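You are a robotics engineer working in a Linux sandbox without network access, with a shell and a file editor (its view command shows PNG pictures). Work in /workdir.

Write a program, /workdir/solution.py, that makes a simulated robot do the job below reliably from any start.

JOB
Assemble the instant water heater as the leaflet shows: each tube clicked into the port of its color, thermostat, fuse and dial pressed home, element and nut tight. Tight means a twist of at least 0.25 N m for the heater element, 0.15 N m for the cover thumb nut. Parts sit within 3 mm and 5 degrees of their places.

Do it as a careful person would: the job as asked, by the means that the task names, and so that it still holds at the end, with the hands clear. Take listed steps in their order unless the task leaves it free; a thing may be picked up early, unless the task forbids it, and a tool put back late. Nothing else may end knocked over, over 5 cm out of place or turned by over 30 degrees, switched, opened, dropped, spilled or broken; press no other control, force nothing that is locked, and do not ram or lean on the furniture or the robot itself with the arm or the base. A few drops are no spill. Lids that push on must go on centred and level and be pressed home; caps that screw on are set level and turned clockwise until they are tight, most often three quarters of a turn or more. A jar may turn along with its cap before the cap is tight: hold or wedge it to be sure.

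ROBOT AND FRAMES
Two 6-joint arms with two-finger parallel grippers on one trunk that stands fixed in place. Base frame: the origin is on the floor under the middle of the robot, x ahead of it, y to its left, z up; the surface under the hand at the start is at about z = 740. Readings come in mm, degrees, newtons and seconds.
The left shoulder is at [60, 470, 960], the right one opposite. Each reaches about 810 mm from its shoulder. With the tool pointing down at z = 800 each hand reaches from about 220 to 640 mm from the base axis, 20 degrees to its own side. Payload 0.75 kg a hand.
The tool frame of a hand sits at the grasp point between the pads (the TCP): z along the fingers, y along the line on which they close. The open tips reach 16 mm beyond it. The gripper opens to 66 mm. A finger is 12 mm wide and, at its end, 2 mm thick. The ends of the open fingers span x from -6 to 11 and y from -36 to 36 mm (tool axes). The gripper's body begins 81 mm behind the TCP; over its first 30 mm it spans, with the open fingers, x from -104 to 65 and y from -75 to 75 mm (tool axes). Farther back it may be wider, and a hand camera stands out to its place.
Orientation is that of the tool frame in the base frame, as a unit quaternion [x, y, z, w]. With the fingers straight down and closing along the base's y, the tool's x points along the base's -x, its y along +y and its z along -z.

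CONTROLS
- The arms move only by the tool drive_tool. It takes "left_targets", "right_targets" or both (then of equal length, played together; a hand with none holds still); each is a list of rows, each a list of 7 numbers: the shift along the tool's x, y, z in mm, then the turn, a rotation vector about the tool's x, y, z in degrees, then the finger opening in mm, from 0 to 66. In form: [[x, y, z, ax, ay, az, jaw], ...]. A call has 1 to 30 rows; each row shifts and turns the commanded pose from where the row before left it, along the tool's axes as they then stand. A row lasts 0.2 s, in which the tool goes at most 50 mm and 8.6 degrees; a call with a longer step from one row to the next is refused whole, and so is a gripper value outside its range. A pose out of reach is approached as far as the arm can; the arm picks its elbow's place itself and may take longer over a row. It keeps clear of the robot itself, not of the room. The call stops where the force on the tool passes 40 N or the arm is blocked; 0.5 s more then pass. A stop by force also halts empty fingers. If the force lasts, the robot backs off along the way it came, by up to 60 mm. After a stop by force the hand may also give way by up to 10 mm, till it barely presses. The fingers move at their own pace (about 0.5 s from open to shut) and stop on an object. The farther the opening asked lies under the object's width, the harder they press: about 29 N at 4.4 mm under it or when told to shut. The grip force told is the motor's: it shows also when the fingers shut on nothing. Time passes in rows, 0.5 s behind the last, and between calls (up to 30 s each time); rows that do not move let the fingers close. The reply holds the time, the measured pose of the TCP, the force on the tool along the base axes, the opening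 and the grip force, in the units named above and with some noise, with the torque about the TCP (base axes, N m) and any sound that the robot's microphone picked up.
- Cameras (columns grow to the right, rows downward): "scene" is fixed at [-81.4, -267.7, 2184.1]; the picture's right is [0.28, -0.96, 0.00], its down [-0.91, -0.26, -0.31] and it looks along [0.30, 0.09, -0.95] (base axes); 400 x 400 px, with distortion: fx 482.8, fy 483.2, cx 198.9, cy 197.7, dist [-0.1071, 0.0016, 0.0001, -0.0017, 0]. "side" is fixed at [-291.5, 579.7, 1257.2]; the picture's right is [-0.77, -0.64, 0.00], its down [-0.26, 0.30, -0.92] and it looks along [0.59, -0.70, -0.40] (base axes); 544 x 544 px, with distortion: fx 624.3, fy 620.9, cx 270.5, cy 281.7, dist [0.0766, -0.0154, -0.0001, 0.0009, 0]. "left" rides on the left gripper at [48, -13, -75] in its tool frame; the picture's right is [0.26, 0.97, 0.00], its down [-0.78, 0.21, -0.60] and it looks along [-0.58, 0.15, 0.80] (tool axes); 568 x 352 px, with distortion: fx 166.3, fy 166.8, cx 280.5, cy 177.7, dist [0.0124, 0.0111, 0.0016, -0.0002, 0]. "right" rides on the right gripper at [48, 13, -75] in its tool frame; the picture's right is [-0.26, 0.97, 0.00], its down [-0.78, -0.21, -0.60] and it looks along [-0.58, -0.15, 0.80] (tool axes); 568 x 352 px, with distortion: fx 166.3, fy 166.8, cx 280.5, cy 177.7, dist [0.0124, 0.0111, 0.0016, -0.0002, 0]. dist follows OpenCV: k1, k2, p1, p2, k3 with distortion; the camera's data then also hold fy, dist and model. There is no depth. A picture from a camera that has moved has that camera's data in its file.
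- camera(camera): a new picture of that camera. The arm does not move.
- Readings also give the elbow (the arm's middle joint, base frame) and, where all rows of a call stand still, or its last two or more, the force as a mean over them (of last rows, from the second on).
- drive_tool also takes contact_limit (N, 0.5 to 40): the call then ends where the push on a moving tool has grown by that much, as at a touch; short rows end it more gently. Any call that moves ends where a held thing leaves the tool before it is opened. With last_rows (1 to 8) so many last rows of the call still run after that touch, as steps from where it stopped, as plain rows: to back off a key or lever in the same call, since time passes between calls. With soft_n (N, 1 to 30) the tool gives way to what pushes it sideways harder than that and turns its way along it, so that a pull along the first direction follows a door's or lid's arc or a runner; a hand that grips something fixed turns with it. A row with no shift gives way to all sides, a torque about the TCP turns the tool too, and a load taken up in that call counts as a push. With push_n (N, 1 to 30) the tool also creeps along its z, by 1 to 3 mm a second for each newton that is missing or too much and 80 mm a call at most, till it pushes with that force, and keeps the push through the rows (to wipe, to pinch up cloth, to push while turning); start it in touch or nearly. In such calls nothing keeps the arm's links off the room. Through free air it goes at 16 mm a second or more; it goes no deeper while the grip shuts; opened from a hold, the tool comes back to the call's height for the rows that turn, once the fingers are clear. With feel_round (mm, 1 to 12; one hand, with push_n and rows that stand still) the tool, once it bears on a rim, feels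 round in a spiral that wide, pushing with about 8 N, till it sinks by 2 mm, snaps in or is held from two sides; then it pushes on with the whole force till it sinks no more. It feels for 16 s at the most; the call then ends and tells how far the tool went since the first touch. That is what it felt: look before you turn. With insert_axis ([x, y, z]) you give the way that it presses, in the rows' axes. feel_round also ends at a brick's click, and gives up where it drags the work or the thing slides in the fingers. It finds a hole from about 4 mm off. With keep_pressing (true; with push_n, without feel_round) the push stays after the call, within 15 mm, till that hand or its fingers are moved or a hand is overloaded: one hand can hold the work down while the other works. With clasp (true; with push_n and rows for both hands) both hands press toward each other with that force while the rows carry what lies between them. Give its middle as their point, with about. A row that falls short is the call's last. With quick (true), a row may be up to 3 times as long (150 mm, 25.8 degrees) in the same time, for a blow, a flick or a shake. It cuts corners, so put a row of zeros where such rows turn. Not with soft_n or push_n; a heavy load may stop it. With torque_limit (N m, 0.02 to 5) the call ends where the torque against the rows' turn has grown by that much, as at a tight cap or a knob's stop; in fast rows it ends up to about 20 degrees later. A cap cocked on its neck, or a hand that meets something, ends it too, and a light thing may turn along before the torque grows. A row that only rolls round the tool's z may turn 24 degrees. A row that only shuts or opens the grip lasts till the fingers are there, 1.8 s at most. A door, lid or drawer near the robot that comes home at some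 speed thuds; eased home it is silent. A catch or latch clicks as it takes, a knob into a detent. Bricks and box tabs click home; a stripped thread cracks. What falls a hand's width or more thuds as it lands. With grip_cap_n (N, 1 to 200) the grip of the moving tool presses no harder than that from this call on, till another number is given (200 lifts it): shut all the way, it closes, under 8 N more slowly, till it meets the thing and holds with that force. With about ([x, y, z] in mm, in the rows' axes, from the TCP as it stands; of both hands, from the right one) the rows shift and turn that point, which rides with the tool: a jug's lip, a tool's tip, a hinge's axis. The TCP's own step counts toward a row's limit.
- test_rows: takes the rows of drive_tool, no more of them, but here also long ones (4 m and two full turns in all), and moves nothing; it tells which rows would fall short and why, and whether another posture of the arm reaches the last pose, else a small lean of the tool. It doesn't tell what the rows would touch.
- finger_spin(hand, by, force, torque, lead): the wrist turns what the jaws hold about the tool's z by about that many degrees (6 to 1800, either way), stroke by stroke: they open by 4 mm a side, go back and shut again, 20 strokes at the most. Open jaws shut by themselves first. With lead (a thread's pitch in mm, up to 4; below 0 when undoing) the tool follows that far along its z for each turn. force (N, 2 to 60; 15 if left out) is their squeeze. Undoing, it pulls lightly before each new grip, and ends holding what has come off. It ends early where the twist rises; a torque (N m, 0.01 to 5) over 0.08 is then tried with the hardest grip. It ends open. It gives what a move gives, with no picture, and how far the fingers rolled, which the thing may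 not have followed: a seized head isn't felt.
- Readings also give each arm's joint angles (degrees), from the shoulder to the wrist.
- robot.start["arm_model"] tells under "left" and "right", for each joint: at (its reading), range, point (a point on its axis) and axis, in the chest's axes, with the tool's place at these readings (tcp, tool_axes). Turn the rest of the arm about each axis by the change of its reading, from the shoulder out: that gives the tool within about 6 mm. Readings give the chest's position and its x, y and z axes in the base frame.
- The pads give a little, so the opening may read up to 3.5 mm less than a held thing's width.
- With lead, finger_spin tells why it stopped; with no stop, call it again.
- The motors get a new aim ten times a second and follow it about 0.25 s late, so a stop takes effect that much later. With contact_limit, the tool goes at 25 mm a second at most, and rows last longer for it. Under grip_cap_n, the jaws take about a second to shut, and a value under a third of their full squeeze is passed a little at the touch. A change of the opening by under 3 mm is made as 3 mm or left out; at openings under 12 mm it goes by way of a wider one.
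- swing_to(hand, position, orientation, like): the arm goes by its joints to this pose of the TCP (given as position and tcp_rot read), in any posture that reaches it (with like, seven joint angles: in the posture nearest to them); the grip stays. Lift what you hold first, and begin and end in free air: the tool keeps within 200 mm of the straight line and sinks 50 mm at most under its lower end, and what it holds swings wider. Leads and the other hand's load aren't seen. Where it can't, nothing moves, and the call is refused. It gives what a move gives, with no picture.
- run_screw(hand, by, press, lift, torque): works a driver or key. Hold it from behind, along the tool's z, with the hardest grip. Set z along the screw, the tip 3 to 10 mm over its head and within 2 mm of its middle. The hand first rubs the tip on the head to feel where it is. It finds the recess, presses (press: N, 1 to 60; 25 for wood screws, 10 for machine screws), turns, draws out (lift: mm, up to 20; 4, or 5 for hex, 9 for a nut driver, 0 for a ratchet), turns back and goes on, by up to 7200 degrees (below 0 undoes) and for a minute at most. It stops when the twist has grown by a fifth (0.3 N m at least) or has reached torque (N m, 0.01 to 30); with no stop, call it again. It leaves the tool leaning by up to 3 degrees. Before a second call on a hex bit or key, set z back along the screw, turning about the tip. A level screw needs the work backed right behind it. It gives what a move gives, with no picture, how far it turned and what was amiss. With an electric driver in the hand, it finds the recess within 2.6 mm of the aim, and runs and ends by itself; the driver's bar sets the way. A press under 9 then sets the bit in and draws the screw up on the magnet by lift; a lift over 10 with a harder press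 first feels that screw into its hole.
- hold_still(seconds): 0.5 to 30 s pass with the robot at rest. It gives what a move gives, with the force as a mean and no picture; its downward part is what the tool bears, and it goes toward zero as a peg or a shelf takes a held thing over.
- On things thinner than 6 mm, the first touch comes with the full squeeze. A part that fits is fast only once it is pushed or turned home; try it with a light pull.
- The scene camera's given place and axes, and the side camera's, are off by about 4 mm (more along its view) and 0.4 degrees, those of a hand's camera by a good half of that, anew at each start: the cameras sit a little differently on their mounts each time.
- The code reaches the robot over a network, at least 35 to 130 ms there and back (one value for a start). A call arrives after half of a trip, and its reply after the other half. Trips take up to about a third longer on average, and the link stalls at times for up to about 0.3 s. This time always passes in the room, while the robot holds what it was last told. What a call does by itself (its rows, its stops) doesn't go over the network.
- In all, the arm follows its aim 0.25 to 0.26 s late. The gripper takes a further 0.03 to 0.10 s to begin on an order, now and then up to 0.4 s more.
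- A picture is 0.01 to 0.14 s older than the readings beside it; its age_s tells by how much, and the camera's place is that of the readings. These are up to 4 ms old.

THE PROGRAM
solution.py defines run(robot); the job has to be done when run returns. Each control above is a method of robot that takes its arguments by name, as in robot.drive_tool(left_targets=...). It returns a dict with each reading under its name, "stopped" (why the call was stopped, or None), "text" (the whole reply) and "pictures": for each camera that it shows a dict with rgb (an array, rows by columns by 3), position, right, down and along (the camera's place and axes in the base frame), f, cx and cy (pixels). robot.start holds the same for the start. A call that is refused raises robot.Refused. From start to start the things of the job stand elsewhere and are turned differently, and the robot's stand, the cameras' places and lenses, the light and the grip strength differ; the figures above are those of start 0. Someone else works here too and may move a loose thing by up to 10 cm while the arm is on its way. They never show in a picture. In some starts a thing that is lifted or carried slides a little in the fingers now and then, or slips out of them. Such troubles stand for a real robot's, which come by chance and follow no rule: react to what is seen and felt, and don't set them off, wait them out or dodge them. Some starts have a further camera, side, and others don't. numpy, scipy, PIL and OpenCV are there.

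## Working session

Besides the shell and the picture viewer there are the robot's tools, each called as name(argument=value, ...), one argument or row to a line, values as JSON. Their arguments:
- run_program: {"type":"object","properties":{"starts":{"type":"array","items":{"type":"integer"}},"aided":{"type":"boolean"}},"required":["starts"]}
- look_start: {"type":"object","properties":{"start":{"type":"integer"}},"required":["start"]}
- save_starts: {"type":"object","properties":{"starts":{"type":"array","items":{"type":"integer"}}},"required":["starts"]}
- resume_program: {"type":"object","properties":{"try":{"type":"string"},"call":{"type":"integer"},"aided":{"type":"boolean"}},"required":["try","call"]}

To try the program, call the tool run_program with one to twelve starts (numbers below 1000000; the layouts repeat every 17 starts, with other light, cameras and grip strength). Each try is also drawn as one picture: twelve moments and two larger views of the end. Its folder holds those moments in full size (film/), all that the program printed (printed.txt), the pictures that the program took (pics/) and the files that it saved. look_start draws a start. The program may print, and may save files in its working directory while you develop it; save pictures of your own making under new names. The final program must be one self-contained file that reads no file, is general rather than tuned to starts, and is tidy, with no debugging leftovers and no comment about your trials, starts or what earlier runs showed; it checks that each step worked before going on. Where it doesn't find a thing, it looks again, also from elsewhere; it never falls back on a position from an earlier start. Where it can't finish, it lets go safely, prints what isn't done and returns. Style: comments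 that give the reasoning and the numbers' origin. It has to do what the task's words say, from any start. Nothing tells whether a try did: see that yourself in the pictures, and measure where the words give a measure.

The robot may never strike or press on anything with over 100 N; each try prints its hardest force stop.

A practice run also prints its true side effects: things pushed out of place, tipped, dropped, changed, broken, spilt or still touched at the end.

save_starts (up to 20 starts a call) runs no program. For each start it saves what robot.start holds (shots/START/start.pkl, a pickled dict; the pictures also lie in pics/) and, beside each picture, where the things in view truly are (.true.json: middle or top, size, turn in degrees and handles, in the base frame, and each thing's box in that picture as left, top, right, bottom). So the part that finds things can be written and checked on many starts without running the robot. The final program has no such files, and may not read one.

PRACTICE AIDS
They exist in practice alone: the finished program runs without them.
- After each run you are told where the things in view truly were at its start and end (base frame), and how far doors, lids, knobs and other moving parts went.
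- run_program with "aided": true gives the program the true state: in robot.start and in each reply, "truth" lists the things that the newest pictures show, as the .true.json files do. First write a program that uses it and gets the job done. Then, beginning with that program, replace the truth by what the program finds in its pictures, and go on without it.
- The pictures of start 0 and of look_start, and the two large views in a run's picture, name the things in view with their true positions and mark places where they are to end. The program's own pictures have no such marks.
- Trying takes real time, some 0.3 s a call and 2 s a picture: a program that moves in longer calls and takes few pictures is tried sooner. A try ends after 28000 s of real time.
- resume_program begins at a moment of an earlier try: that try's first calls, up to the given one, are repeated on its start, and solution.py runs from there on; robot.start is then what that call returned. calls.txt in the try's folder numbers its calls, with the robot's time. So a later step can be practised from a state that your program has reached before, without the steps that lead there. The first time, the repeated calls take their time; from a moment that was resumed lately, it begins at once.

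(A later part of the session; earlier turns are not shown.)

```bash
cd /workdir; cat src/c_see.py
```

```text
# ---------------------------------------------------------------- seeing

# Colours in the pictures, as shares of the table's red, green and blue; then factors on the
# tolerance in hue and in brightness, for those that shade and reflections change the most.
COLOURS = {"orange": ((1.12, 0.58, 0.31), 1, 1.3), "brown": ((0.67, 0.52, 0.42), 1, 1), "green": ((0.44, 0.74, 0.49), 1.2, 1.2),
           "ivory": ((1.33, 1.25, 1.15), 1, 1), "brass": ((0.85, 0.66, 0.31), 1.4, 1.4), "yellow": ((1.3, 1.1, 0.42), 1.3, 2),
           "grey": ((0.8, 0.8, 0.8), 1, 1), "silver": ((0.92, 0.92, 0.94), 1, 1.7), "charcoal": ((0.39, 0.38, 0.38), 1.1, 1.1),
           "black": ((0.18, 0.17, 0.15), 1.5, 2), "pink": ((1.03, 0.67, 0.57), 1, 1), "red": ((0.84, 0.27, 0.18), 2, 2),
           "blue": ((0.33, 0.46, 0.75), 1.5, 1.5), "white": ((1.05, 1.02, 0.99), 1.1, 1.1)}


def tints(rgb):
    """Two colour contrasts and brightness, each in units of how much it varies over a part."""
    red, green, blue = np.moveaxis(np.log(np.add(rgb, 0.15)), -1, 0)
    return np.stack([(red - green) / 0.14, (blue - green) / 0.18, (red + green + blue) / 3 / 0.25], -1)


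class Picture:
    """A picture with its lens, its camera's pose and the solids that stand in the view."""

    def __init__(self, data):
        self.rgb = data["rgb"].astype(np.float32)
        self.focal = np.array([data["f"], data.get("fy", data["f"])])
        self.centre = np.array([data["cx"], data["cy"]])
        self.dist = np.array(data.get("dist", np.zeros(5)), float)
        axes = np.array([data["right"], data["down"], data["along"]]).T
        self.camera = pose(Rotation.from_matrix(axes).as_matrix(), data["position"])
        self.joints = self.tool = None
        self.screens = []

    def pixels(self, points):
        """Where points (base frame) show, by OpenCV's lens model."""
        local = carry(inverse(self.camera), points)
        depth = np.maximum(local[..., 2], 1)
        x, y = np.clip(local[..., 0] / depth, -3, 3), np.clip(local[..., 1] / depth, -3, 3)
        k1, k2, p1, p2, k3 = self.dist
        r2 = x * x + y * y
        gain = 1 + r2 * (k1 + r2 * (k2 + r2 * k3))
        bent = [x * gain + 2 * p1 * x * y + p2 * (r2 + 2 * x * x), y * gain + p1 * (r2 + 2 * y * y) + 2 * p2 * x * y]
        return np.stack(bent, -1) * self.focal + self.centre

    def shows(self, points, screens=()):
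        pixels = self.pixels(points)
        inside = ((pixels > 4) & (pixels < np.array(self.rgb.shape[1::-1]) - 5)).all(1)
        inside[inside] = ~screened(points[inside], self.camera[:3, 3], [*self.screens, *screens], 1.2)
        return inside

    def tinted(self):
        """The picture's tints with exposure and cast taken out: its pale greys are mostly the table."""
        rgb = cv2.GaussianBlur(self.rgb, (0, 0), 0.6)
        high, low = rgb.max(2), rgb.min(2)
        return tints(rgb / np.median(rgb[(high - low < 0.2 * high) & (high > np.percentile(high, 60))], 0))

    def likeness(self, colour, points):
        """From 0 to 1, how nearly the picture has this colour at the points."""
        pixels = np.clip(self.pixels(points).round().astype(int), 0, np.array(self.rgb.shape[1::-1]) - 1)
        rgb, hue, brightness = COLOURS[colour]
        off = (self.tinted[pixels[..., 1], pixels[..., 0]] - tints(rgb)) / (hue, hue, brightness)
        return np.exp(-np.sum(off ** 2, -1) / 2)

    def edges_near(self, pixels, normals, span):
        """For each pixel, the offset along its normal to the best colour step within `span`,
        and that step's strength. Near steps are preferred to strong ones farther off."""
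        offsets = np.arange(-span - 1, span + 1.01, 0.5)
        along = normals[:, ::-1] * [-1, 1]
        grid = pixels[:, None] + offsets[:, None] * normals[:, None]
        profile = 0
        for aside in (-0.7, 0, 0.7):
            spots = (grid + aside * along[:, None]).astype(np.float32)
            profile += cv2.remap(self.rgb, spots, None, cv2.INTER_CUBIC, borderMode=cv2.BORDER_REPLICATE) / 3
        steps = np.linalg.norm(profile[:, 2:] - profile[:, :-2], axis=2)
        before, middle, after = steps[:, :-2], steps[:, 1:-1], steps[:, 2:]
        peaks = middle * (middle >= before) * (middle > after)
        best = (np.sqrt(peaks) * np.exp(-(offsets[2:-2] / span) ** 2)).argmax(1)
        at = np.arange(len(best)), best
        fine = (before[at] - after[at]) / (before[at] - 2 * middle[at] + after[at] - 1e-6) / 4
        return offsets[2:-2][best] + np.clip(fine, -0.5, 0.5), peaks[at]


class Match:
    """A measured pose: `count` edge points were in view, the share `support` lay on edges."""

    def __init__(self, place, support, count, spread):
        self.place, self.support, self.count, self.spread = place, support, count, spread


FAINTEST_EDGE = 8      # grey levels a pixel; the cameras' grain reaches about half of that


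def measure(shape, guess, sigma, pictures, spans=(4, 3, 2, 1.5), screens=(), start=np.zeros(6), pivot=np.eye(4)):
    """Move the shape till its edges lie on those in the pictures.

    `sigma` is how far it may be from `guess` (mm and degrees, in the frame `pivot` on it). Each
    pass looks `span` pixels to both sides of the drawn edges and takes robust Gauss-Newton steps.
    """
    twist, before, after = np.array(start, float), guess @ pivot, inverse(pivot)
    prior = np.diag(1 / np.maximum(sigma, 1e-3) ** 2)
    for span in spans:
        place, found, count = before @ from_twist(twist) @ after, [], 0
        for picture in pictures:
            edges = shape.outline(carry(inverse(place), picture.camera[:3, 3]))
            edges = edges[picture.shows(carry(place, edges[:, :3]), screens)]
            if len(edges):
                pixels = picture.pixels(carry(place, edges[:, :3]))
                along = picture.pixels(carry(place, edges[:, :3] + 0.1 * edges[:, 3:])) - pixels
                normals = along[:, ::-1] * [-1, 1] / (np.linalg.norm(along, axis=1)[:, None] + 1e-9)
                offset, strength = picture.edges_near(pixels, normals, span)
                keep = strength > FAINTEST_EDGE
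                found.append((picture, edges[keep, :3], (pixels + offset[:, None] * normals)[keep], normals[keep]))
                count += len(edges)
        if count < 12:
            return Match(guess, 0, count, np.array(sigma, float))

        def misses(trial):
            moved = before @ from_twist(trial) @ after
            return np.concatenate([((picture.pixels(carry(moved, points)) - seen) * normals).sum(1)
                                   for picture, points, seen, normals in found])

        miss = misses(twist)
        slopes = np.array([misses(twist + step) - miss for step in 0.01 * np.eye(6)]).T / 0.01
        for _ in range(4):
            # Neighbouring points err alike, so each counts as good to 0.7 px only.
            weight = 1 / (1 + (4 * miss / span) ** 2) / 0.7 ** 2
            information = slopes.T @ (weight[:, None] * slopes) + prior
            step = np.linalg.solve(information, slopes.T @ (weight * miss) + prior @ twist)
            twist, miss = twist - step, miss - slopes @ step
    spread = np.sqrt(np.diag(np.linalg.inv(information)))
    return Match(before @ from_twist(twist) @ after, np.sum(np.abs(miss) < 0.7) / count, count, spread)


def measure_widely(shape, guess, sigma, pictures, starts, within=np.inf, pivot=np.eye(4), **options):
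    """The best supported of several measurements that begin at different twists. Print and
    glare lend chance support to wrong poses, so one `within` mm off the guess counts 40 % less."""
    def merit(match):
        off = np.linalg.norm(((match.place - guess) @ pivot)[:3, 3])
        return match.support * np.sqrt(match.count) * np.exp(-(off / within) ** 2 / 2)

    return max((measure(shape, guess, sigma, pictures, start=start, pivot=pivot, **options) for start in starts), key=merit)


def grid(reach, step):
    """Starting twists on a level grid, the middle first."""
    marks = sorted(np.arange(-reach, reach + 0.1, step), key=abs)
    return [(x, y, 0, 0, 0, 0) for x in marks for y in marks]


def colour_matches(shape, own_colour, picture, ground, turns):
    """The few poses at which the shape's colours show best, with its first patch over one of the
    points `ground` and with one of the turns."""
    pivot = shape.patches[0][1].mean(0) * [1, 1, 0]
    spots, yaws, scores = ground, np.zeros(len(ground)), np.ones(len(ground))
    for index, (colour, points, present) in enumerate(shape.patches):
        if index == 2:
            yaws = np.tile(turns, len(spots))
            spots, scores = spots.repeat(len(turns), 0), scores.repeat(len(turns))
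        turned = (points - pivot) @ Rotation.from_rotvec(np.outer(yaws, [0, 0, -1]), degrees=True).as_matrix()
        likeness = picture.likeness(colour or own_colour, spots[:, None] + turned).mean(1)
        scores = scores * (likeness if present else 1 - likeness)
        keep = np.argsort(-scores)[:min(np.sum(scores > 0.1 ** (index + 1)), 400 if index else len(scores))]
        if not len(keep):
            return []
        spots, yaws, scores = spots[keep], yaws[keep], scores[keep]
    places = []
    while scores.any() and len(places) < 8:
        best = scores.argmax()
        places.append(upright(spots[best], yaws[best]) @ upright(-pivot))
        scores[np.linalg.norm(spots - spots[best], axis=1) < 15] = 0
    return places


def colour_score(shape, own_colour, picture, place):
    """From 0 to 1, how well the picture has the shape's colours at this pose."""
    shares = [abs(picture.likeness(colour or own_colour, carry(place, points)).mean() - (not present))
              for colour, points, present in shape.patches]
    return np.prod(shares) ** (1 / len(shares))
```

```bash
cd /workdir; cat src/d_arm.py
```

```text
# ---------------------------------------------------------------- the arms

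# The fingers as a hand's camera shows them (tool axes; y from the pad outward): the tip's
# two corners and the edges that run back from them, then the hulls of tip and root.
TIP_Z, TIP_FRONT, TIP_BACK = 16.0, 8.9, -1.3
FINGER_EDGES = [((TIP_FRONT, 0, TIP_Z), (TIP_BACK, 0, 15.8)),
                ((TIP_BACK, 0, 15.8), (-11.6, 2.8, -14.7)),
                ((TIP_FRONT, 0.6, TIP_Z), (12.3, 7.4, 0.3))]
FINGER_HULLS = [[(TIP_FRONT, 0, TIP_Z), (TIP_FRONT, 0.7, TIP_Z), (TIP_BACK, 0, TIP_Z), (TIP_BACK, 0.7, TIP_Z),
                 (19, 5, -39), (21, 25, -40), (-27, 7, -59), (-27, 32, -59)],
                [(19, 5, -39), (27, 7, -47), (32, 7, -55), (19, 29, -39), (27, 29, -47), (32, 29, -55),
                 (-27, 7, -59), (-27, 36, -59), (20, 7, -72), (20, 36, -72)]]
OPEN = 66

PINCH = np.array([3.0, 0, TIP_Z])      # where a part's axis crosses the fingertips: well within their width

# Newton metres a degree of each joint's spring, from the force readings while pressing.
STIFFNESS = np.array([1.15, 4.2, 4.0, 0.8, 0.7, 0.39])
SHOULDER, ELBOW, WRIST, ROLL = np.eye(6)[[1, 2, 4, 5]]
UPRIGHT = -8.0                         # the shoulder's angle with the elbow just ahead of it


def finger_points(points, opening, side):
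    return (np.array(points, float) + [0, opening / 2, 0]) * [1, side, 1]


@functools.cache
def hand_points(opening):
    """Points on the fingers (7 mm apart at most), the camera and the gripper's body (10 mm)."""
    tip, root = np.array(FINGER_HULLS[0]), np.array(FINGER_HULLS[1])
    back = [(1 - up) * ((1 - across) * tip[1] + across * tip[3]) + up * ((1 - across) * tip[5] + across * tip[7])
            for up in np.linspace(0, 1, 13) for across in np.linspace(0, 1, 2 + int(6 * up))]
    fingers = [finger_points(np.vstack([tip, root, back]), opening, side) for side in (1, -1)]
    body = [(x, y, -81) for x in np.linspace(-104, 65, 18) for y in np.linspace(-75, 75, 16)]
    rim = [(x, y, -111) for x, y, _ in body if x in (-104, 65) or abs(y) == 75]
    camera = [(x, y, -66) for x in (36, 46, 56, 65) for y in np.linspace(-30, 30, 7)]
    return np.vstack([*fingers, body, rim, camera])


class Ears:
    """Counts the clicks of parts going home, less the pops of parts coming loose again."""

    def __init__(self):
        self.clicks = 0

    def listen(self, reply):
        sounds = re.findall(r"\b(?:snap|pop)\b", reply["text"])
        self.clicks += sounds.count("snap") - sounds.count("pop")


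class Arm:
    """One arm. Goals are true poses of the tool: `offsets` and `base` turn readings into them.

    The joints run from the shoulder out: waist, shoulder, elbow, forearm roll, wrist, tool roll.
    """

    def __init__(self, robot, side, ears):
        self.robot, self.side, self.ears = robot, side, ears
        model = robot.start["arm_model"][side]
        points = np.array(model["point"])
        self.shoulder = points[1] + robot.start["chest position"]
        upper = points[3] - points[1]
        self.lengths = [np.linalg.norm(v) for v in (upper, points[5] - points[3], model["tcp"] - points[5])]
        # The upper arm is cranked: it leans this much when the shoulder reads zero.
        outward = (points[5] - points[1])[:2] / np.linalg.norm((points[5] - points[1])[:2])
        self.crank = np.degrees(np.arctan2(upper[:2] @ outward, upper[2])) - model["at"][1]
        self.limits = np.delete(model["range"], 2, 0)
        self.offsets, self.base = np.zeros(6), np.zeros(3)
        self.jaw, self.parked, self.fingers_seen = OPEN, False, False
        self.note(robot.start)
        self.aim = self.joints.copy()
        tool = pose(np.transpose(model["tool_axes"]), np.add(model["tcp"], robot.start["chest position"]))
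        self.mount = self.read_mount = from_twist(to_twist(inverse(tool) @ Picture(robot.start["pictures"][side]).camera))

    # ---- kinematics

    def forward(self, joints):
        waist = about_z(joints[0])
        forearm = waist @ about_y(joints[1] + joints[2])
        axes = forearm @ about_z(joints[3]) @ about_y(joints[4]) @ about_z(joints[5])
        links = np.array([(waist @ about_y(joints[1] + self.crank))[:, 2], forearm[:, 2], axes[:, 2]])
        return pose(axes, self.shoulder + self.lengths @ links)

    def backward(self, tool):
        """The joints (elbow up, wrist bent down) for a pose; the arm straightens toward one too far."""
        upper, fore, hand = self.lengths
        wrist = tool[:3, 3] - hand * tool[:3, 2] - self.shoulder
        reach = min(np.linalg.norm(wrist), upper + fore)
        bend = np.arccos(np.clip((reach ** 2 - upper ** 2 - fore ** 2) / (2 * upper * fore), -1, 1))
        rise = np.arctan2(np.hypot(*wrist[:2]), wrist[2]) - np.arctan2(fore * np.sin(bend), upper + fore * np.cos(bend))
        rest = (about_z(heading(wrist)) @ about_y(np.degrees(rise + bend))).T @ tool[:3, :3]
        return np.array([heading(wrist), np.degrees(rise) - self.crank, np.degrees(bend) + self.crank,
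                         heading(rest[:, 2]), np.degrees(np.arccos(np.clip(rest[2, 2], -1, 1))),
                         heading(rest[2] * [-1, 1, 0])])

    def true_pose(self, joints):
        return shifted(self.forward(joints + self.offsets), *self.base)

    def joints_for(self, tool):
        return self.backward(shifted(tool, *-self.base)) - self.offsets

    def reaches(self, tool, bend=16):
        """Whether the pose leaves the joints room, and the elbow ahead of the shoulder and `bend` short of straight."""
        joints = self.joints_for(tool)
        room = np.minimum(joints - self.limits[:, 0], self.limits[:, 1] - joints)
        return room.min() > 5 and joints[1] > UPRIGHT and joints[2] - self.crank > bend and joints[4] > 10

    def jacobian(self, joints, point=(0, 0, 0)):
        """How a point of the tool moves (mm) for a degree of each joint."""
        here = carry(self.true_pose(joints), point)
        return np.array([carry(self.true_pose(joints + step), point) - here for step in 0.01 * np.eye(6)]).T / 0.01

    @property
    def tool(self):
        return self.true_pose(self.joints)

    # ---- moving

    def note(self, reply):
        self.reply = reply
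        axes = Rotation.from_quat(reply[self.side + "_tcp_rot"]).as_matrix()
        self.joints = self.backward(pose(axes, reply[self.side + "_position"]))
        self.opening = reply[self.side + "_grip_width"]
        self.ears.listen(reply)

    def call(self, control, **arguments):
        try:
            self.note(control(**arguments))
        except self.robot.Refused as refusal:
            raise Stopped(f"a move was refused ({refusal})") from refusal

    def slack(self, joints):
        """How far an aim leads its joint at rest, and half the band in which friction holds the
        joint still. Both are from moves to and fro; they grow with the weight a joint bears."""
        upper, fore = np.sin(np.radians([joints[1] + self.crank, joints[1] + joints[2]]))
        hand = self.forward(joints * [0, 1, 1, 1, 1, 1])[0, 2]
        shoulder, elbow = 0.8 * upper + 0.66 * fore + 0.2 * hand, 0.78 * fore + 0.35 * hand
        return np.array([0, -shoulder, -elbow, 0, 0.1, 0]), np.array([0.33, 0.6 * max(shoulder, 0.5), 0.42, 0.16, 0.16, 0.25])

    def send(self, aims):
        """Play one row to each of these joint aims."""
        poses = [self.forward(joints) for joints in [self.aim, *aims]]
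        rows = [[*to_twist(inverse(a) @ b).tolist(), float(self.jaw)] for a, b in zip(poses, poses[1:])]
        for first in range(0, len(rows), 30):
            self.call(self.robot.drive_tool, **{self.side + "_targets": rows[first:first + 30]})
            if self.reply["stopped"] or "out of reach" in self.reply["text"]:
                self.aim = self.joints.copy()
                raise Stopped(self.reply["stopped"] or "a pose was out of reach")
        self.aim = np.array(aims[-1])

    def take_over(self):
        """Rows count from the commanded pose, so set that to one that is known."""
        tool = shifted(self.forward(self.joints), z=5)
        self.call(self.robot.swing_to, hand=self.side, position=tool[:3, 3].tolist(),
                  orientation=Rotation.from_matrix(tool[:3, :3]).as_quat().tolist(), like=self.reply[self.side + "_joint angles"])
        self.aim = self.backward(tool)

    def follow(self, path, pace):
        """Run along closely spaced joint angles at up to `pace` mm a row, easing in and out.

        On the way each aim leads its joint by the friction band, so that all joints start
        together; at the end it goes back to the band's middle.
        """
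        path = np.array(path)
        steps = np.array([to_twist(inverse(self.forward(a)) @ self.forward(b)) for a, b in zip(path, path[1:])])
        # A row may turn 8.6 degrees; the eased profile peaks at 1.5 times its mean.
        rows = np.r_[0, np.cumsum(np.maximum(np.linalg.norm(steps[:, :3], axis=1) / pace,
                                             np.linalg.norm(steps[:, 3:], axis=1) / 6.5) + 1e-6)]
        shares = np.linspace(0, 1, int(1.5 * rows[-1]) + 4)
        shares = shares ** 2 * (3 - 2 * shares)
        timed = np.array([np.interp(rows[-1] * shares, rows, column) for column in path.T]).T
        going = np.clip(np.diff(timed, axis=0) / np.diff(shares)[:, None] / 0.4, -1, 1)
        aims = [joints + lead + way * band for joints, way in zip(timed[1:], going) for lead, band in [self.slack(joints)]]
        self.send(aims + [aims[-1], path[-1] + self.slack(path[-1])[0]])

    def line(self, start, goal):
        """Joint angles that take the TCP straight from the joints `start` to the pose `goal`."""
        begin = self.true_pose(start)
        turn = Rotation.from_matrix(begin[:3, :3].T @ goal[:3, :3]).as_rotvec()
        return [self.joints_for(pose(begin[:3, :3] @ cv2.Rodrigues(share * turn)[0], begin[:3, 3] + share * (goal - begin)[:3, 3]))
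                for share in np.linspace(0, 1, 12)]

    def slide(self, z, pace=8):
        """Straight up or down."""
        self.follow(self.line(self.joints, shifted(self.tool, z=z)), pace)

    def raised(self, joints, height):
        """The joints with the shoulder alone turned so that the tool stands that much higher."""
        return joints + SHOULDER * height / self.jacobian(joints)[2, 1]

    def over(self, joints, points, level):
        """The joints raised, if need be, till the tool's points clear `level`.

        The shoulder does it until the upper arm is upright and then the elbow, for an elbow
        that goes behind the shoulder can meet what hangs on the wall.
        """
        for _ in range(5):
            missing = max(0, level - carry(self.true_pose(joints), points)[:, 2].min())
            way = SHOULDER if joints[1] > UPRIGHT else ELBOW - WRIST
            joints = joints + way * min(missing, 100) / (self.jacobian(joints)[2] @ way)
            joints[1] = max(joints[1], UPRIGHT)
        return joints

    def travel(self, goal, points, level):
        """Up till the tool's points clear `level`, across, and down to the joints `goal`."""
        start, end = self.over(self.joints, points, level), self.over(goal, points, level)
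        across = [self.over(joints, points, level) for joints in np.linspace(start, end, 16)]
        for leg in (np.linspace(self.joints, start, 4), across, np.linspace(end, goal, 4)):
            if np.abs(leg[0] - leg[-1]).max() > 0.3:
                self.follow(leg, 35)

    def nudge(self, step):
        """Turn the wrist's light joints by `step`, in swings that die away and so shake their friction out."""
        swing = np.array([0, 0, 0, 0.3, -0.3, 0.4])
        self.send([self.aim + np.r_[0, 0, 0, step] + swing * size for size in (1.5, -1.5, 1, -1, 0)])

    def dip(self, depth):
        """Go down (or up) by the shoulder alone, while friction keeps the other joints where they are.

        From rest this takes up only most of the friction and so falls short; going on, it is exact.
        """
        lead, band = self.slack(self.joints)
        taken = np.sign(depth) * (self.aim - self.joints - lead)[1]
        start = self.aim + SHOULDER * np.sign(depth) * max(0, 0.6 * band[1] - taken)
        way = self.raised(self.joints, -depth) - self.joints
        shares = np.linspace(0, 1, int(abs(depth) / 3) + 3)[1:]
        self.send([start + way * share * (2 - share) for share in shares])

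    def circle(self, point, radius, turns=2):
        """Let the wrist's aim lead a point of the tool round a level circle while it bears on something.

        The shaking lets the elbow give way to the load, about 4 N, so its aim makes up for that.
        """
        middle = self.aim + ELBOW * self.torques(self.joints, 4, point) / STIFFNESS
        shares = np.linspace(0, 1, 7 * turns + 3)[1:]
        spots = radius * np.minimum(1, 6 * np.minimum(shares, 1 - shares)) * np.exp(2j * np.pi * (turns + 0.3) * shares)
        self.send([middle + self.bent(point, [spot.real, spot.imag]) for spot in spots] + [self.aim])

    def torques(self, joints, force, point):
        """The joints' torques that press a point of the tool straight down with `force`."""
        return -force * np.degrees(self.jacobian(joints, point)[2]) / 1000

    def bent(self, point, shift):
        """The step of the wrist's two joints that moves a point of the tool by a level shift."""
        return np.r_[0, 0, 0, np.linalg.solve(self.jacobian(self.joints, point)[:2, 3:5], shift), 0]

    def pushing(self, joints, force, point):
        """The aim with which the springs press a point of the tool straight down with `force`."""
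        lead, band = self.slack(joints)
        wound = self.torques(joints, force, point) / STIFFNESS
        return joints + lead + wound + np.clip(wound, -band, band)

    def ease(self, aim, rows=6):
        self.send(np.linspace(self.aim, aim, rows + 1)[1:])

    def roll(self, angle):
        """Turn the tool about the line through PINCH. Only the wrist takes part."""
        angles = np.linspace(0, angle, int(abs(angle) / 6.5) + 3)[1:]
        strays = [carry(self.true_pose(self.joints + ROLL * turn), PINCH) - carry(self.tool, PINCH) for turn in angles]
        self.send([self.aim + ROLL * turn + self.bent(PINCH, -stray[:2]) for turn, stray in zip(angles, strays)])

    def relax(self):
        """Take all load off the springs."""
        self.ease(self.joints + self.slack(self.joints)[0], 4)

    def grip(self, opening):
        self.jaw = min(opening, OPEN)
        self.send([self.aim] * 2)

    # ---- looking

    def look(self):
        picture = Picture(self.robot.camera(camera=self.side)["pictures"][self.side])
        # The camera's pose is given with more digits than the tool's.
        self.joints = picture.joints = self.backward(picture.camera @ inverse(self.read_mount))
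        picture.opening = self.opening
        return self.corrected(picture)

    def corrected(self, picture):
        picture.tool = self.true_pose(picture.joints)
        picture.camera = picture.tool @ self.mount
        hulls = [solid(finger_points(hull, picture.opening, side)) for hull in FINGER_HULLS for side in (1, -1)]
        picture.screens = placed(hulls, picture.tool)
        return picture

    def find_fingers(self, picture):
        """Set the camera's place on the hand by where the open fingertips show."""
        tips = Shape()
        tips.edges = np.vstack([segment(*finger_points(edge, picture.opening, side), spacing=1)
                                for edge in FINGER_EDGES for side in (1, -1)])
        picture.screens = []
        starts = [(x, y, 0, 0, 0, 0) for x in (-4, 0, 4) for y in (-3, 0, 3)]
        match = measure_widely(tips, picture.tool, (4, 4, 4, 0, 0, 0), [picture], starts, spans=(6, 4, 3, 2, 1.5))
        if match.support > 0.7:
            self.mount, self.fingers_seen = inverse(match.place) @ picture.camera, True
        self.corrected(picture)

    def calibrate(self, sightings, landmark, known):
        """Fit joint offsets and the camera's seat so that all (picture, pose seen) of one
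        upright thing agree. Returns that thing's pose, which stays as it is if `known`."""
        seen = [(picture.joints, inverse(picture.camera) @ place) for picture, place in sightings]
        mount = self.mount

        def adopt(values):
            self.offsets, self.base, self.mount = values[:6], values[6:9], mount @ from_twist(values[9:15])
            return landmark @ upright(values[15:18], values[18])

        # What is likely beforehand: the wrist is off by degrees, the strong joints by less;
        # the fingertips fix the camera's place to 0.3 mm and the task gives its turn.
        likely = np.r_[0.7, 0.7, 0.7, 3, 3, 4, 3, 3, 1, [0.3] * 3, [0.3] * 3, [0.01] * 4 if known else [30, 30, 0.01, 30]]

        def errors(values):
            thing = adopt(values)
            twists = [to_twist(inverse(thing) @ self.true_pose(joints) @ self.mount @ place) for joints, place in seen]
            return np.r_[np.ravel(np.array(twists) / ([0.6] * 3 + [0.2] * 3)), values / likely]

        result = least_squares(errors, np.r_[self.offsets, self.base, np.zeros(10)], loss="soft_l1", f_scale=2)
        return adopt(result.x)
```

```bash
cd /workdir; cat src/f_hands.py
```

```text
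# ---------------------------------------------------------------- handling parts

# How far a part may be from where it is thought to be (x, y, z, then the turns about them), for a large
# and for a small one: as a rule, and after a mishap. A tenth of a pixel in a small part's outline is a
# millimetre in its distance or some degrees in its tilt, so those are left to the touch and to its flat foot.
STANDING = {True: [(8, 8, 3, 0, 0, 8), (8, 8, 5, 4, 4, 8)], False: [(8, 8, 0, 0, 0, 8), (8, 8, 5, 0, 0, 8)]}
# A held part slides along the pads and swivels between them.
IN_HAND = {True: [(1.5, 0.5, 1.5, 1, 2.5, 1.5), (4, 0.7, 4, 1.5, 7, 6)], False: [(1.5, 0.5, 0.3, 0.3, 0.5, 1.5), (4, 0.7, 1, 0.3, 2, 6)]}
CLEARLY = 0.14                             # the gain in support for which a mishap is believed
FINGER_ROOM = 18                           # the fingers open this much wider than a part to take it
EMPTY = 2                                  # shut fingers that read less hold nothing
HOVER = 16                                 # a long move ends within about 8 mm of its goal's height


# The tool leans by `lean` throughout; it grips at `turn` from the part's own x and ends at `yaw`.
Plan = collections.namedtuple("Plan", "cost arm lean turn yaw")


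def holding(kind, turn, lean):
    """The tool's pose, in a part's frame, when it grips that part. A leaning fingertip's lower
    corner dips, so the grip is that much higher."""
    axes = tool_axes(turn, lean)
    height = kind.grip + (TIP_FRONT - PINCH[0]) * abs(np.sin(np.radians(lean))) * 0.7
    return pose(axes, [0, 0, height] - axes @ (PINCH + [0, kind.aside, 0]))


def rolled(tool, angle):
    """The tool's pose after a turn about the line through PINCH."""
    return tool @ upright(PINCH, angle) @ upright(-PINCH)


def yaw_of(tool):
    """The yaw that tool_axes would be given for this pose."""
    return heading(tool[:3, 1]) - 90


class Handler:
    """Takes parts up and sets them down; knows where the case and the parts stand."""

    def __init__(self, robot):
        self.robot, self.ears = robot, Ears()
        self.left, self.right = Arm(robot, "left", self.ears), Arm(robot, "right", self.ears)
        self.parts, self.case, self.case_lost = all_parts(), None, False
        # The held part, its pose in the tool's frame (now, and when it was gripped), and the plan by which it is carried.
        self.part = self.hold = self.gripped = self.carrying = None

    def named(self, name):
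        return next(part for part in self.parts if part.name == name)

    def holds(self, arm):
        return self.part is not None and self.carrying.arm is arm

    def solids(self, but=None):
        return [planes for part in self.parts if part is not but and part.place is not None and part is not self.part
                for planes in placed(part.kind.shape.solids, part.place)]

    def obstacles(self, but=None):
        stand = box(600, 1400, 0, STAND_TOP, STAND_FRONT - 300)
        return [stand, *placed(CASE_BULK, self.case), *self.solids(but)]

    # ---- planning

    def cost(self, arm, tool, opening, stroke, obstacles, depth):
        """How awkward the tool's pose is, with a stroke straight up from it and with the fingers
        reaching `depth` down the sides of a part."""
        if not (arm.reaches(tool) and arm.reaches(shifted(tool, z=stroke))):
            return np.inf
        joints, points = arm.joints_for(tool), hand_points(opening)
        wanted = np.minimum(12, 0.3 * (TIP_Z - points[:, 2]))
        room = clearance(carry(tool, points), obstacles)
        if room.min() < -6:
            return np.inf
        crowding = np.max(wanted - room)
        # On the shoulder's slanting arc the fingers should come down beside the part, not onto it.
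        arc = arm.jacobian(joints, PINCH)[:, 1]
        sweep = abs(arc @ tool[:3, 1] / arc[2]) * min(depth, 24)
        # An elbow near straight makes the arm's height uncertain.
        return (3 * max(0, crowding) + max(0, sweep - 4) + abs(joints[5]) / 45 + abs(joints[3]) / 8
                + max(0, 22 - joints[4]) + max(0, 30 - joints[2] + arm.crank) / 5)

    def plan(self, arm, part, target, entry, source=None):
        """The least awkward way for this arm to take the part from its place to `target`."""
        kind, obstacles = part.kind, self.obstacles(part)
        source = part.place if source is None else source
        best = Plan(np.inf, arm, 0, 0, 0)
        for lean in range(0, 40, 3):
            if lean / 2 >= best.cost:
                break

            def cost(place, turn, width, stroke):
                return self.cost(arm, place @ holding(kind, turn, lean), width + FINGER_ROOM, stroke, obstacles, kind.top - kind.grip)

            put = functools.cache(lambda turn, width: (cost(target, turn, width, entry), turn))
            for turn, width in kind.widths.items():
                here = lean / 2 + cost(source, turn, width, kind.draw)
                if here < best.cost:
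                    there, end_turn = min(put(other % 360, width) for other in range(turn, turn + 360, kind.period if kind.keyed else 15))
                    if here + there < best.cost:
                        best = Plan(here + there, arm, lean, turn, heading(target[:3, 0]) + end_turn)
        return best

    # ---- getting there

    def move(self, arm, joints, stay_high):
        """Go high enough for the hand and what it holds to pass over everything."""
        points = hand_points(OPEN)
        if self.holds(arm):
            points = np.r_[points, carry(self.hold, np.r_[self.part.kind.shape.corners, [[0, 0, 0]]])]
        tops = [part.place[2, 3] + part.kind.top for part in self.parts if part.place is not None and part is not self.part]
        level = max([PLATE + 58, *tops]) + 20
        arm.travel(arm.over(joints, points, level) if stay_high else joints, points, level)

    def park(self, arm):
        if not arm.parked:
            side = np.sign(arm.shoulder[1])
            self.move(arm, arm.joints_for(pose(tool_axes(-15 * side), arm.shoulder + [290, -80 * side, 40])), True)
            arm.parked = True

    def travel(self, arm, joints, stay_high=False):
        """One arm works at a time, while the other waits before its shoulder."""
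        self.park(self.left if arm is self.right else self.right)
        arm.parked = False
        self.move(arm, joints, stay_high)

    def off_line(self, arm, goal, point):
        """If the shoulder alone took a point of the tool to its height at `goal`: the joints
        there, and how far off it would be in x, y and yaw."""
        joints, wanted = arm.joints, carry(goal, point)
        for _ in range(2):
            rate = arm.jacobian(joints, point)[2, 1]
            joints = joints + SHOULDER * (wanted - carry(arm.true_pose(joints), point))[2] / rate
        tool = arm.true_pose(joints)
        return joints, np.r_[(wanted - carry(tool, point))[:2], wrapped(yaw_of(goal) - yaw_of(tool))]

    def line_up(self, arm, goal, point, within):
        """Bring the point onto the shoulder's arc through its goal. The wrist does the last
        3.5 mm, which tilts the tool by a degree at most."""
        joints, miss = self.off_line(arm, goal, point)
        tilt = np.linalg.norm(to_twist(inverse(goal) @ arm.true_pose(joints))[3:])
        if np.hypot(*miss[:2]) > 3.5 or tilt > 3:
            arm.follow(np.linspace(arm.joints, arm.joints_for(goal) + arm.joints - joints, 4), 8)
        for _ in range(3):
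            joints, miss = self.off_line(arm, goal, point)
            if np.hypot(*miss[:2]) < within and abs(miss[2]) < 0.8:
                break
            turning = [wrapped(yaw_of(arm.true_pose(joints + step)) - yaw_of(arm.true_pose(joints))) for step in np.eye(6)[3:]]
            step = np.linalg.solve(np.vstack([arm.jacobian(joints, point)[:2, 3:], turning]), miss)
            arm.nudge(np.clip(0.85 * step, -3, 3))

    def lower(self, arm, goal, point, gap, within):
        """Let the shoulder bring the point to `gap` above its goal, give or take `within`."""
        owed = 0
        for _ in range(6):
            before = carry(arm.tool, point)[2]
            depth = before - carry(goal, point)[2] - gap
            if abs(depth) < within or owed > 8:
                return
            step = depth - 2 if depth > 6 or depth < 0 else depth
            arm.dip(step)
            owed = max(0, owed + step - before + carry(arm.tool, point)[2])

    def touch_down(self, arm, height):
        """Go down till something stops the hand; `height()` tells how far off that should be."""
        arm.dip(max(height() - 2, 3))
        heights = [height()]
        for _ in range(8):
            arm.dip(3.5)
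            heights.append(height())
            # Friction alone can hold the shoulder through one step, but not through two.
            if len(heights) > 2 and heights[-3] - heights[-1] < 2:
                return heights[-2]
        raise Trouble("nothing was felt under the hand")

    # ---- looking

    def in_the_way(self, picture, but=None):
        """The solids of all parts but one, with the held part where it is in this picture."""
        held = placed(self.part.kind.shape.solids, picture.tool @ self.hold) if self.part else []
        return held + self.solids(but)

    def see_standing(self, picture, part, reach):
        """Measure a part that stands in view, within about `reach` of where it was seen."""
        screens = self.in_the_way(picture, part) + ([] if part.fitted else part.kind.holder(part.place))
        usual, mishap = (measure_widely(part.kind.shape, part.place, sigma, [picture], grid(reach, 4), 1.5 * reach, screens=screens)
                         for sigma in STANDING[part.kind.large])
        # In the hand's shadow a dark part shows its outline only.
        if max(usual.support, mishap.support) < (0.3 if part.found_again else 0.52):
            part.lose()
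            raise Trouble(f"the {part.name} is not where it was seen")
        part.place = (mishap if mishap.support > usual.support + CLEARLY else usual).place

    def see_held(self, arm, picture):
        """Measure how the part lies in the fingers: first as it was gripped, then as if it had slid."""
        if arm.opening < EMPTY:
            raise Trouble(f"the {self.part.name} has left the fingers")
        kind, guess, pivot = self.part.kind, picture.tool @ self.gripped, inverse(self.gripped) @ pose(origin=PINCH)
        usual, mishap = IN_HAND[kind.large]
        match = measure(kind.shape, guess, usual, [picture], spans=(3, 2, 1.5), pivot=pivot)
        if match.support < 0.7:
            starts = [share * step for step in np.diag(mishap)[[0, 2, 4, 5]] for share in (0.5, -0.5, 1, -1)]
            other = measure_widely(kind.shape, guess, mishap, [picture], starts, 8, pivot, spans=(5, 3, 2, 1.5))
            # Close behind a small part, the rim of its seat looks much like its foot.
            if other.support > max(match.support + CLEARLY, 0.5 if kind.large else 0.72):
                match, self.gripped = other, inverse(picture.tool) @ other.place
        if match.support > 0.5:
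            self.hold = inverse(picture.tool) @ match.place
        # A small part is always measured from the same start, lest the errors of many pictures add up.
        if kind.large:
            self.gripped = self.hold
        return match.support > 0.5

    def see_case(self, picture):
        """Measure the case anew: near the hand the picture is truer than the arm's model."""
        screens = self.in_the_way(picture)
        match = measure(CASE, self.case, (1.5, 1.5, 1, 0.3, 0.3, 0.5), [picture], screens=screens)
        if match.support < 0.6:
            # The case stands loose, and tightening a thread can turn it by some degrees.
            starts = [(*start[:5], turn) for start in grid(7, 7) for turn in (0, -4, 4)]
            match = measure_widely(CASE, self.case, (6, 6, 2, 0.5, 0.5, 4), [picture], starts, spans=(7, 4, 3, 2, 1.5), screens=screens)
        self.case_lost = match.support < 0.5
        if self.case_lost:
            raise Trouble("the case is not where it was seen")
        self.move_case(match.place)

    def move_case(self, place):
        for part in self.parts:
            if part.fitted:
                part.place = place @ inverse(self.case) @ part.place
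        self.case = place

    # ---- taking and leaving

    def straddle(self, arm, part, goal, feel):
        """Bring the open fingers down on both sides of a part, to the tool pose `goal()`."""
        kind = part.kind

        def over_ledge():
            tips = [(x, side * arm.opening / 2, TIP_Z) for x in (TIP_BACK, TIP_FRONT) for side in (1, -1)]
            return carry(arm.tool, tips)[:, 2].min() - part.place[2, 3] - kind.ledge

        # The fingers come down beside the part only once it has been seen from just above.
        self.travel(arm, arm.raised(arm.joints_for(goal()), kind.top - kind.grip + 22))
        self.see_standing(arm.look(), part, 8)
        self.line_up(arm, goal(), PINCH, 2)
        if feel and kind.ledge is not None:
            # A picture cannot tell a small thing's height to the millimetre; a touch beside it can.
            rise = self.touch_down(arm, over_ledge)
            part.place = shifted(part.place, z=rise if abs(rise) < 8 else 0)
        self.lower(arm, goal(), PINCH, 4, 2.5)
        self.see_standing(arm.look(), part, 4)
        self.line_up(arm, goal(), PINCH, 1.2)
        self.lower(arm, goal(), PINCH, 0, 1)

    def shut(self, arm, width):
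        """Shut the fingers; tell whether they hold something of that width. The pads give up to 3.5 mm."""
        arm.grip(0)
        return width - 4 < arm.opening < width + 1.5

    def pick(self, part, plan):
        arm, kind, first_yaw = plan.arm, part.kind, heading(part.place[:3, 0])

        def goal():
            place = part.place if kind.keyed else upright(part.place[:3, 3], first_yaw)
            return place @ holding(kind, plan.turn, plan.lean)

        arm.jaw = min(OPEN, kind.widths[plan.turn] + FINGER_ROOM)
        self.straddle(arm, part, goal, feel=True)
        if not self.shut(arm, kind.widths[plan.turn]):
            part.lose()
            raise Trouble(f"the fingers shut to {arm.opening:.0f} mm on the {part.name}")
        self.part, self.hold, self.carrying = part, inverse(arm.tool) @ part.place, plan
        self.hold[1, 3] += kind.aside - carry(self.hold, (0, 0, kind.grip))[1]
        self.gripped = self.hold
        arm.slide(kind.draw + 4)

    def held_goal(self, target, yaw):
        """The tool's pose that stands the held part upright on `target`, with the tool at that
        yaw or, if the part's own turn matters, at the nearest one that suits it."""
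        tool = inverse(self.hold)
        turn = yaw - yaw_of(tool)
        if self.part.kind.keyed:
            turn += wrapped(heading(target[:3, 0]) - turn, self.part.kind.period)
        return upright(target[:3, 3], turn) @ tool

    def foot(self, arm):
        return (arm.tool @ self.hold)[:3, 3]

    def let_go(self, arm):
        part = self.part
        arm.relax()
        part.place = arm.tool @ self.hold
        self.part = None
        arm.grip(arm.opening + 11)
        arm.slide(part.kind.top - part.kind.grip + 8)
        arm.take_over()
```

```bash
cd /workdir; cat src/g_find.py
```

```text
# ---------------------------------------------------------------- finding things

# Spots that the hands look at from above, near enough that two views share every place the arms
# reach: the table before the right arm, before the left arm and between them, then the stand.
SPOTS = [(330, -450), (480, -450), (480, -300), (330, -300), (330, 150), (480, 150), (480, 300), (330, 300),
         (330, 0), (480, 0), (480, -150), (330, -150), (330, -600), (170, -150), (170, 0), (170, 150)]
VIEW_HEIGHT, VIEW_REACH = 1000, 210
FARTHEST = 640                 # the arms reach no farther; the leaflet, with its drawings of the parts, stands beyond

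# Views of the case for calibrating an arm: the tool's yaw and lean, and its place (outward,
# sideways, up) from the plate's middle, as seen from the shoulder. The left arm has to lean to get there.
SURVEY = {"right": [(0, 0, 10, 0, 130), (70, 0, 0, 20, 110), (-70, 0, 0, -20, 110), (0, 30, 40, 0, 110), (0, 0, -100, 0, 100)],
          "left": [(0, 20, 0, 0, 140), (0, 35, 20, 0, 120), (50, 15, -20, 20, 120), (-50, 15, -20, -20, 120), (0, 0, -150, 0, 100)]}

# Searches for the case (sigma, starts, spans): before an arm is calibrated, and while it is.
ROUGHLY = ((20, 20, 10, 5, 5, 8), grid(36, 12), (10, 8, 6, 4, 3, 2, 1.5))
NEARLY = ((10, 10, 5, 3, 3, 3), grid(6, 6), (6, 4, 3, 2, 1.5))

# A sighting's score is the share of its edges that show, times how well its colours do. Over two
# views, parts score 0.45 or more but for glare or shade; print and shadows seldom reach 0.35.
SURE, FAIR = 0.45, 0.36

Sighting = collections.namedtuple("Sighting", "score place")


def apart(place, other):
    return np.hypot(*(place - other)[:2, 3])


class Finder(Handler):
    """Finds the case and the parts with the hands' cameras."""

    def look_from(self, arm, tool):
        if not self.holds(arm):
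            arm.jaw = OPEN
        self.travel(arm, arm.joints_for(tool), stay_high=True)
        picture = arm.look()
        if not arm.fingers_seen:
            arm.find_fingers(picture)
        if self.holds(arm):
            picture.screens += placed(self.part.kind.shape.solids, picture.tool @ self.hold)
        return picture

    def arm_for(self, point):
        return self.right if point[1] < 75 else self.left

    def look_at(self, spot):
        """A picture with the fingers pointing at the spot, as nearly straight down as the arm
        allows; None if it can't be had."""
        arm = self.arm_for(spot)
        for lean in (0, 8, -8, 16, -16, 24, -24, 32, -32, 40):
            axes = tool_axes(heading(spot - arm.shoulder[:2]), lean)
            tool = pose(axes, (*spot, TRAY) + axes[:, 2] * (VIEW_HEIGHT - TRAY) / axes[2, 2])
            if arm.reaches(tool, bend=24):
                picture = self.look_from(arm, tool)
                picture.spot, picture.reach = spot, VIEW_REACH
                return picture

    def spots_by(self, point):
        """Two spots just beyond a point: looking at them, the hand has it in view clear of the fingers."""
        outward = about_z(heading(point - self.arm_for(point).shoulder))
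        return [(point + outward @ (45, side, 0))[:2] for side in (-45, 45)]

    def ground(self, part, points):
        """The points at the height that the part's foot would have there."""
        if part.kind is HOUSING:
            return np.c_[points, np.full(len(points), PLATE)]
        points = np.c_[points, np.where(points[:, 0] < STAND_FRONT, STAND_TOP, TRAY + part.kind.perch)].astype(float)
        cover = self.named("cover")
        for place, middle, half, top in ((self.case, 0, (86, 66), 0), (cover.place, -6, (81, 43), 35)):
            if place is not None:
                on_it = (np.abs(carry(inverse(place), points)[:, :2] - (middle, 0)) < half).all(1)
                points[on_it, 2] = place[2, 3] + top
        return points

    def in_view(self, part, picture, feet):
        screens = [] if part.kind is HOUSING else placed(CASE_BULK[:1], shifted(self.case, z=-2))
        near = (np.abs(feet[:, :2] - picture.spot) < picture.reach).all(1) & (feet[:, 0] < FARTHEST)
        near[near] = picture.shows(feet[near] + [0, 0, part.kind.shape.patches[0][1][0, 2]], screens)
        return near

    def sightings(self, part, picture):
        """Where a picture may show the part: found by its colours, then measured by its edges."""
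        kind, marks = part.kind, np.arange(-picture.reach, picture.reach, 2.5)
        feet = self.ground(part, np.stack(np.meshgrid(marks, marks), -1).reshape(-1, 2) + picture.spot)
        turns = np.arange(0, 360, 5) if kind.period == 360 else [0]
        found = []
        for place in colour_matches(kind.shape, part.colour, picture, feet[self.in_view(part, picture, feet)], turns):
            if kind.period == 360:
                # Large things show the error of the arm's model, which may not be calibrated yet.
                match = measure_widely(kind.shape, place, (8, 8, 6, 3, 3, 6), [picture], grid(5, 5), spans=(6, 4, 3, 2, 1.5))
            else:
                starts = [(0, 0, 0, 0, 0, turn) for turn in range(0, kind.period or 1, 20)]
                sigma = (4, 4, 1 + kind.top / 20, 0, 0, 90)
                match = measure_widely(kind.shape, place, sigma, [picture], starts, spans=(3, 2, 1.5), screens=kind.holder(place))
            found.append(Sighting(match.support * colour_score(kind.shape, part.colour, picture, match.place),
                                  upright((*match.place[:2, 3], place[2, 3]), heading(match.place[:3, 0]))))
        return found

    def agreed(self, part, views):
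        """The sightings that other views bear out. One view alone can take the top of a tall
        thing for a low thing behind it; from elsewhere that would lie in another place."""
        for sighting in itertools.chain(*views.values()):
            votes = {picture: max((other for other in found if apart(other.place, sighting.place) < 15),
                                  key=lambda other: other.score, default=Sighting(0, None))
                     for picture, found in views.items()}
            scores = sorted(vote.score for picture, vote in votes.items()
                            if vote.score or self.in_view(part, picture, sighting.place[None, :3, 3])[0])
            if len(scores) > 1 and scores[-2]:
                nearest = min((picture for picture in votes if votes[picture].score > 0.8 * scores[-1]),
                              key=lambda picture: apart(picture.camera, sighting.place))
                # Glare or a finger may spoil a view, so the two best count the most.
                yield Sighting((np.sqrt(scores[-1] * scores[-2]) * 2 + np.mean(scores)) / 3, votes[nearest].place)

    def vacant(self, part, place):
        """Whether nothing that is known stands there: ports and collets look much like the nut."""
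        return clearance(place[None, :3, 3] + [0, 0, part.kind.top - 4], self.obstacles(part))[0] > 3

    def allot(self, views, least):
        """Give each part the best sighting that scores `least`."""
        claims = [(sighting, part) for part in views for sighting in self.agreed(part, views[part])]
        for (score, place), part in sorted(claims, key=lambda claim: -claim[0].score):
            if score > least and part.place is None and self.vacant(part, place):
                part.place, part.score = place, score

    def find(self, parts, near=None):
        """Look from spot after spot, the nearest first, till all these parts are found."""
        spots, followed = list(np.array(SPOTS, float)), []
        if near is not None:
            spots = self.spots_by(near) + sorted(spots, key=lambda spot: np.linalg.norm(spot - near[:2]))
        for part in parts:
            part.lose()
        views = {part: {} for part in parts}
        while spots and views:
            picture = self.look_at(spots.pop(0))
            for part in views if picture else ():
                views[part][picture] = self.sightings(part, picture)
            # With nothing to go by, nothing is settled before both trays have been seen.
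            if near is None and len(spots) > len(SPOTS) - 8 and not followed:
                continue
            self.allot(views, SURE)
            self.report_find(parts, picture)
            views = {part: views[part] for part in views if part.place is None}
            hints = [sighting for part in views for sighting in itertools.chain(*views[part].values())
                     if sighting.score > FAIR and self.vacant(part, sighting.place)
                     and all(apart(sighting.place, place) > 20 for place in followed)]
            if hints and len(followed) < 4:
                followed.append(max(hints, key=lambda sighting: sighting.score).place)
                spots[:0] = self.spots_by(followed[-1][:3, 3])
        self.allot(views, FAIR)

    def locate(self, part):
        if part.place is None:
            self.find([part], part.last_seen)
        if part.place is None:
            raise Trouble(f"the {part.name} cannot be found")
        return part.place

    def overviews(self):
        """Pictures of the whole table: the fixed camera's, then the hands' from spot after spot."""
        self.park(self.left)
        self.park(self.right)
        picture = Picture(self.robot.camera(camera="scene")["pictures"]["scene"])
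        picture.spot, picture.reach = np.mean(SPOTS, 0), 500
        yield picture
        for spot in sorted(np.array(SPOTS, float), key=lambda spot: abs(spot[1] - picture.spot[1])):
            yield from filter(None, [self.look_at(spot)])

    def find_case(self):
        """Find the case by its red and blue ports, and make sure of it from close by."""
        case = Part("case", HOUSING, (0, 0), 0, 0, 0)
        for overview in self.overviews():
            for score, place in sorted(self.sightings(case, overview), key=lambda sighting: -sighting.score)[:1]:
                picture = self.view_case(self.right, place, *SURVEY["right"][0]) if score > 0.25 else None
                match = picture and self.measure_case(picture, place, ROUGHLY)
                if match and match.support > 0.55:
                    self.case_lost = False
                    return self.move_case(upright((*match.place[:2, 3], PLATE), heading(match.place[:3, 0])))
        raise Trouble("the case cannot be found")

    def view_case(self, arm, case, yaw, lean, *offset):
        """A picture from one of the survey's poses, drawn in as far as the arm needs; None if it is out of reach."""
        outward = heading(case[:3, 3] - arm.shoulder)
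        for back in range(0, 200, 5):
            tool = pose(tool_axes(outward + yaw, lean), case[:3, 3] + about_z(outward) @ np.subtract(offset, (back, 0, 0)))
            if arm.reaches(tool, bend=24):
                return self.look_from(arm, tool)

    def measure_case(self, picture, guess, search):
        sigma, starts, spans = search
        return measure_widely(CASE, guess, sigma, [picture], starts, spans=spans, screens=self.solids())

    def survey(self, arm):
        """Calibrate an arm on the case. The right arm's measure of it is the one that counts."""
        sightings = []
        for view in SURVEY[arm.side]:
            picture = self.view_case(arm, self.case, *view)
            match = picture and self.measure_case(picture, self.case, NEARLY if sightings else ROUGHLY)
            if match and match.support > 0.5:
                sightings.append((picture, match.place))
                self.case = arm.calibrate(sightings, self.case, known=arm is self.left)
        if len(sightings) < 3 or not arm.fingers_seen:
            raise Trouble(f"the {arm.side} hand's camera could not be calibrated")
```

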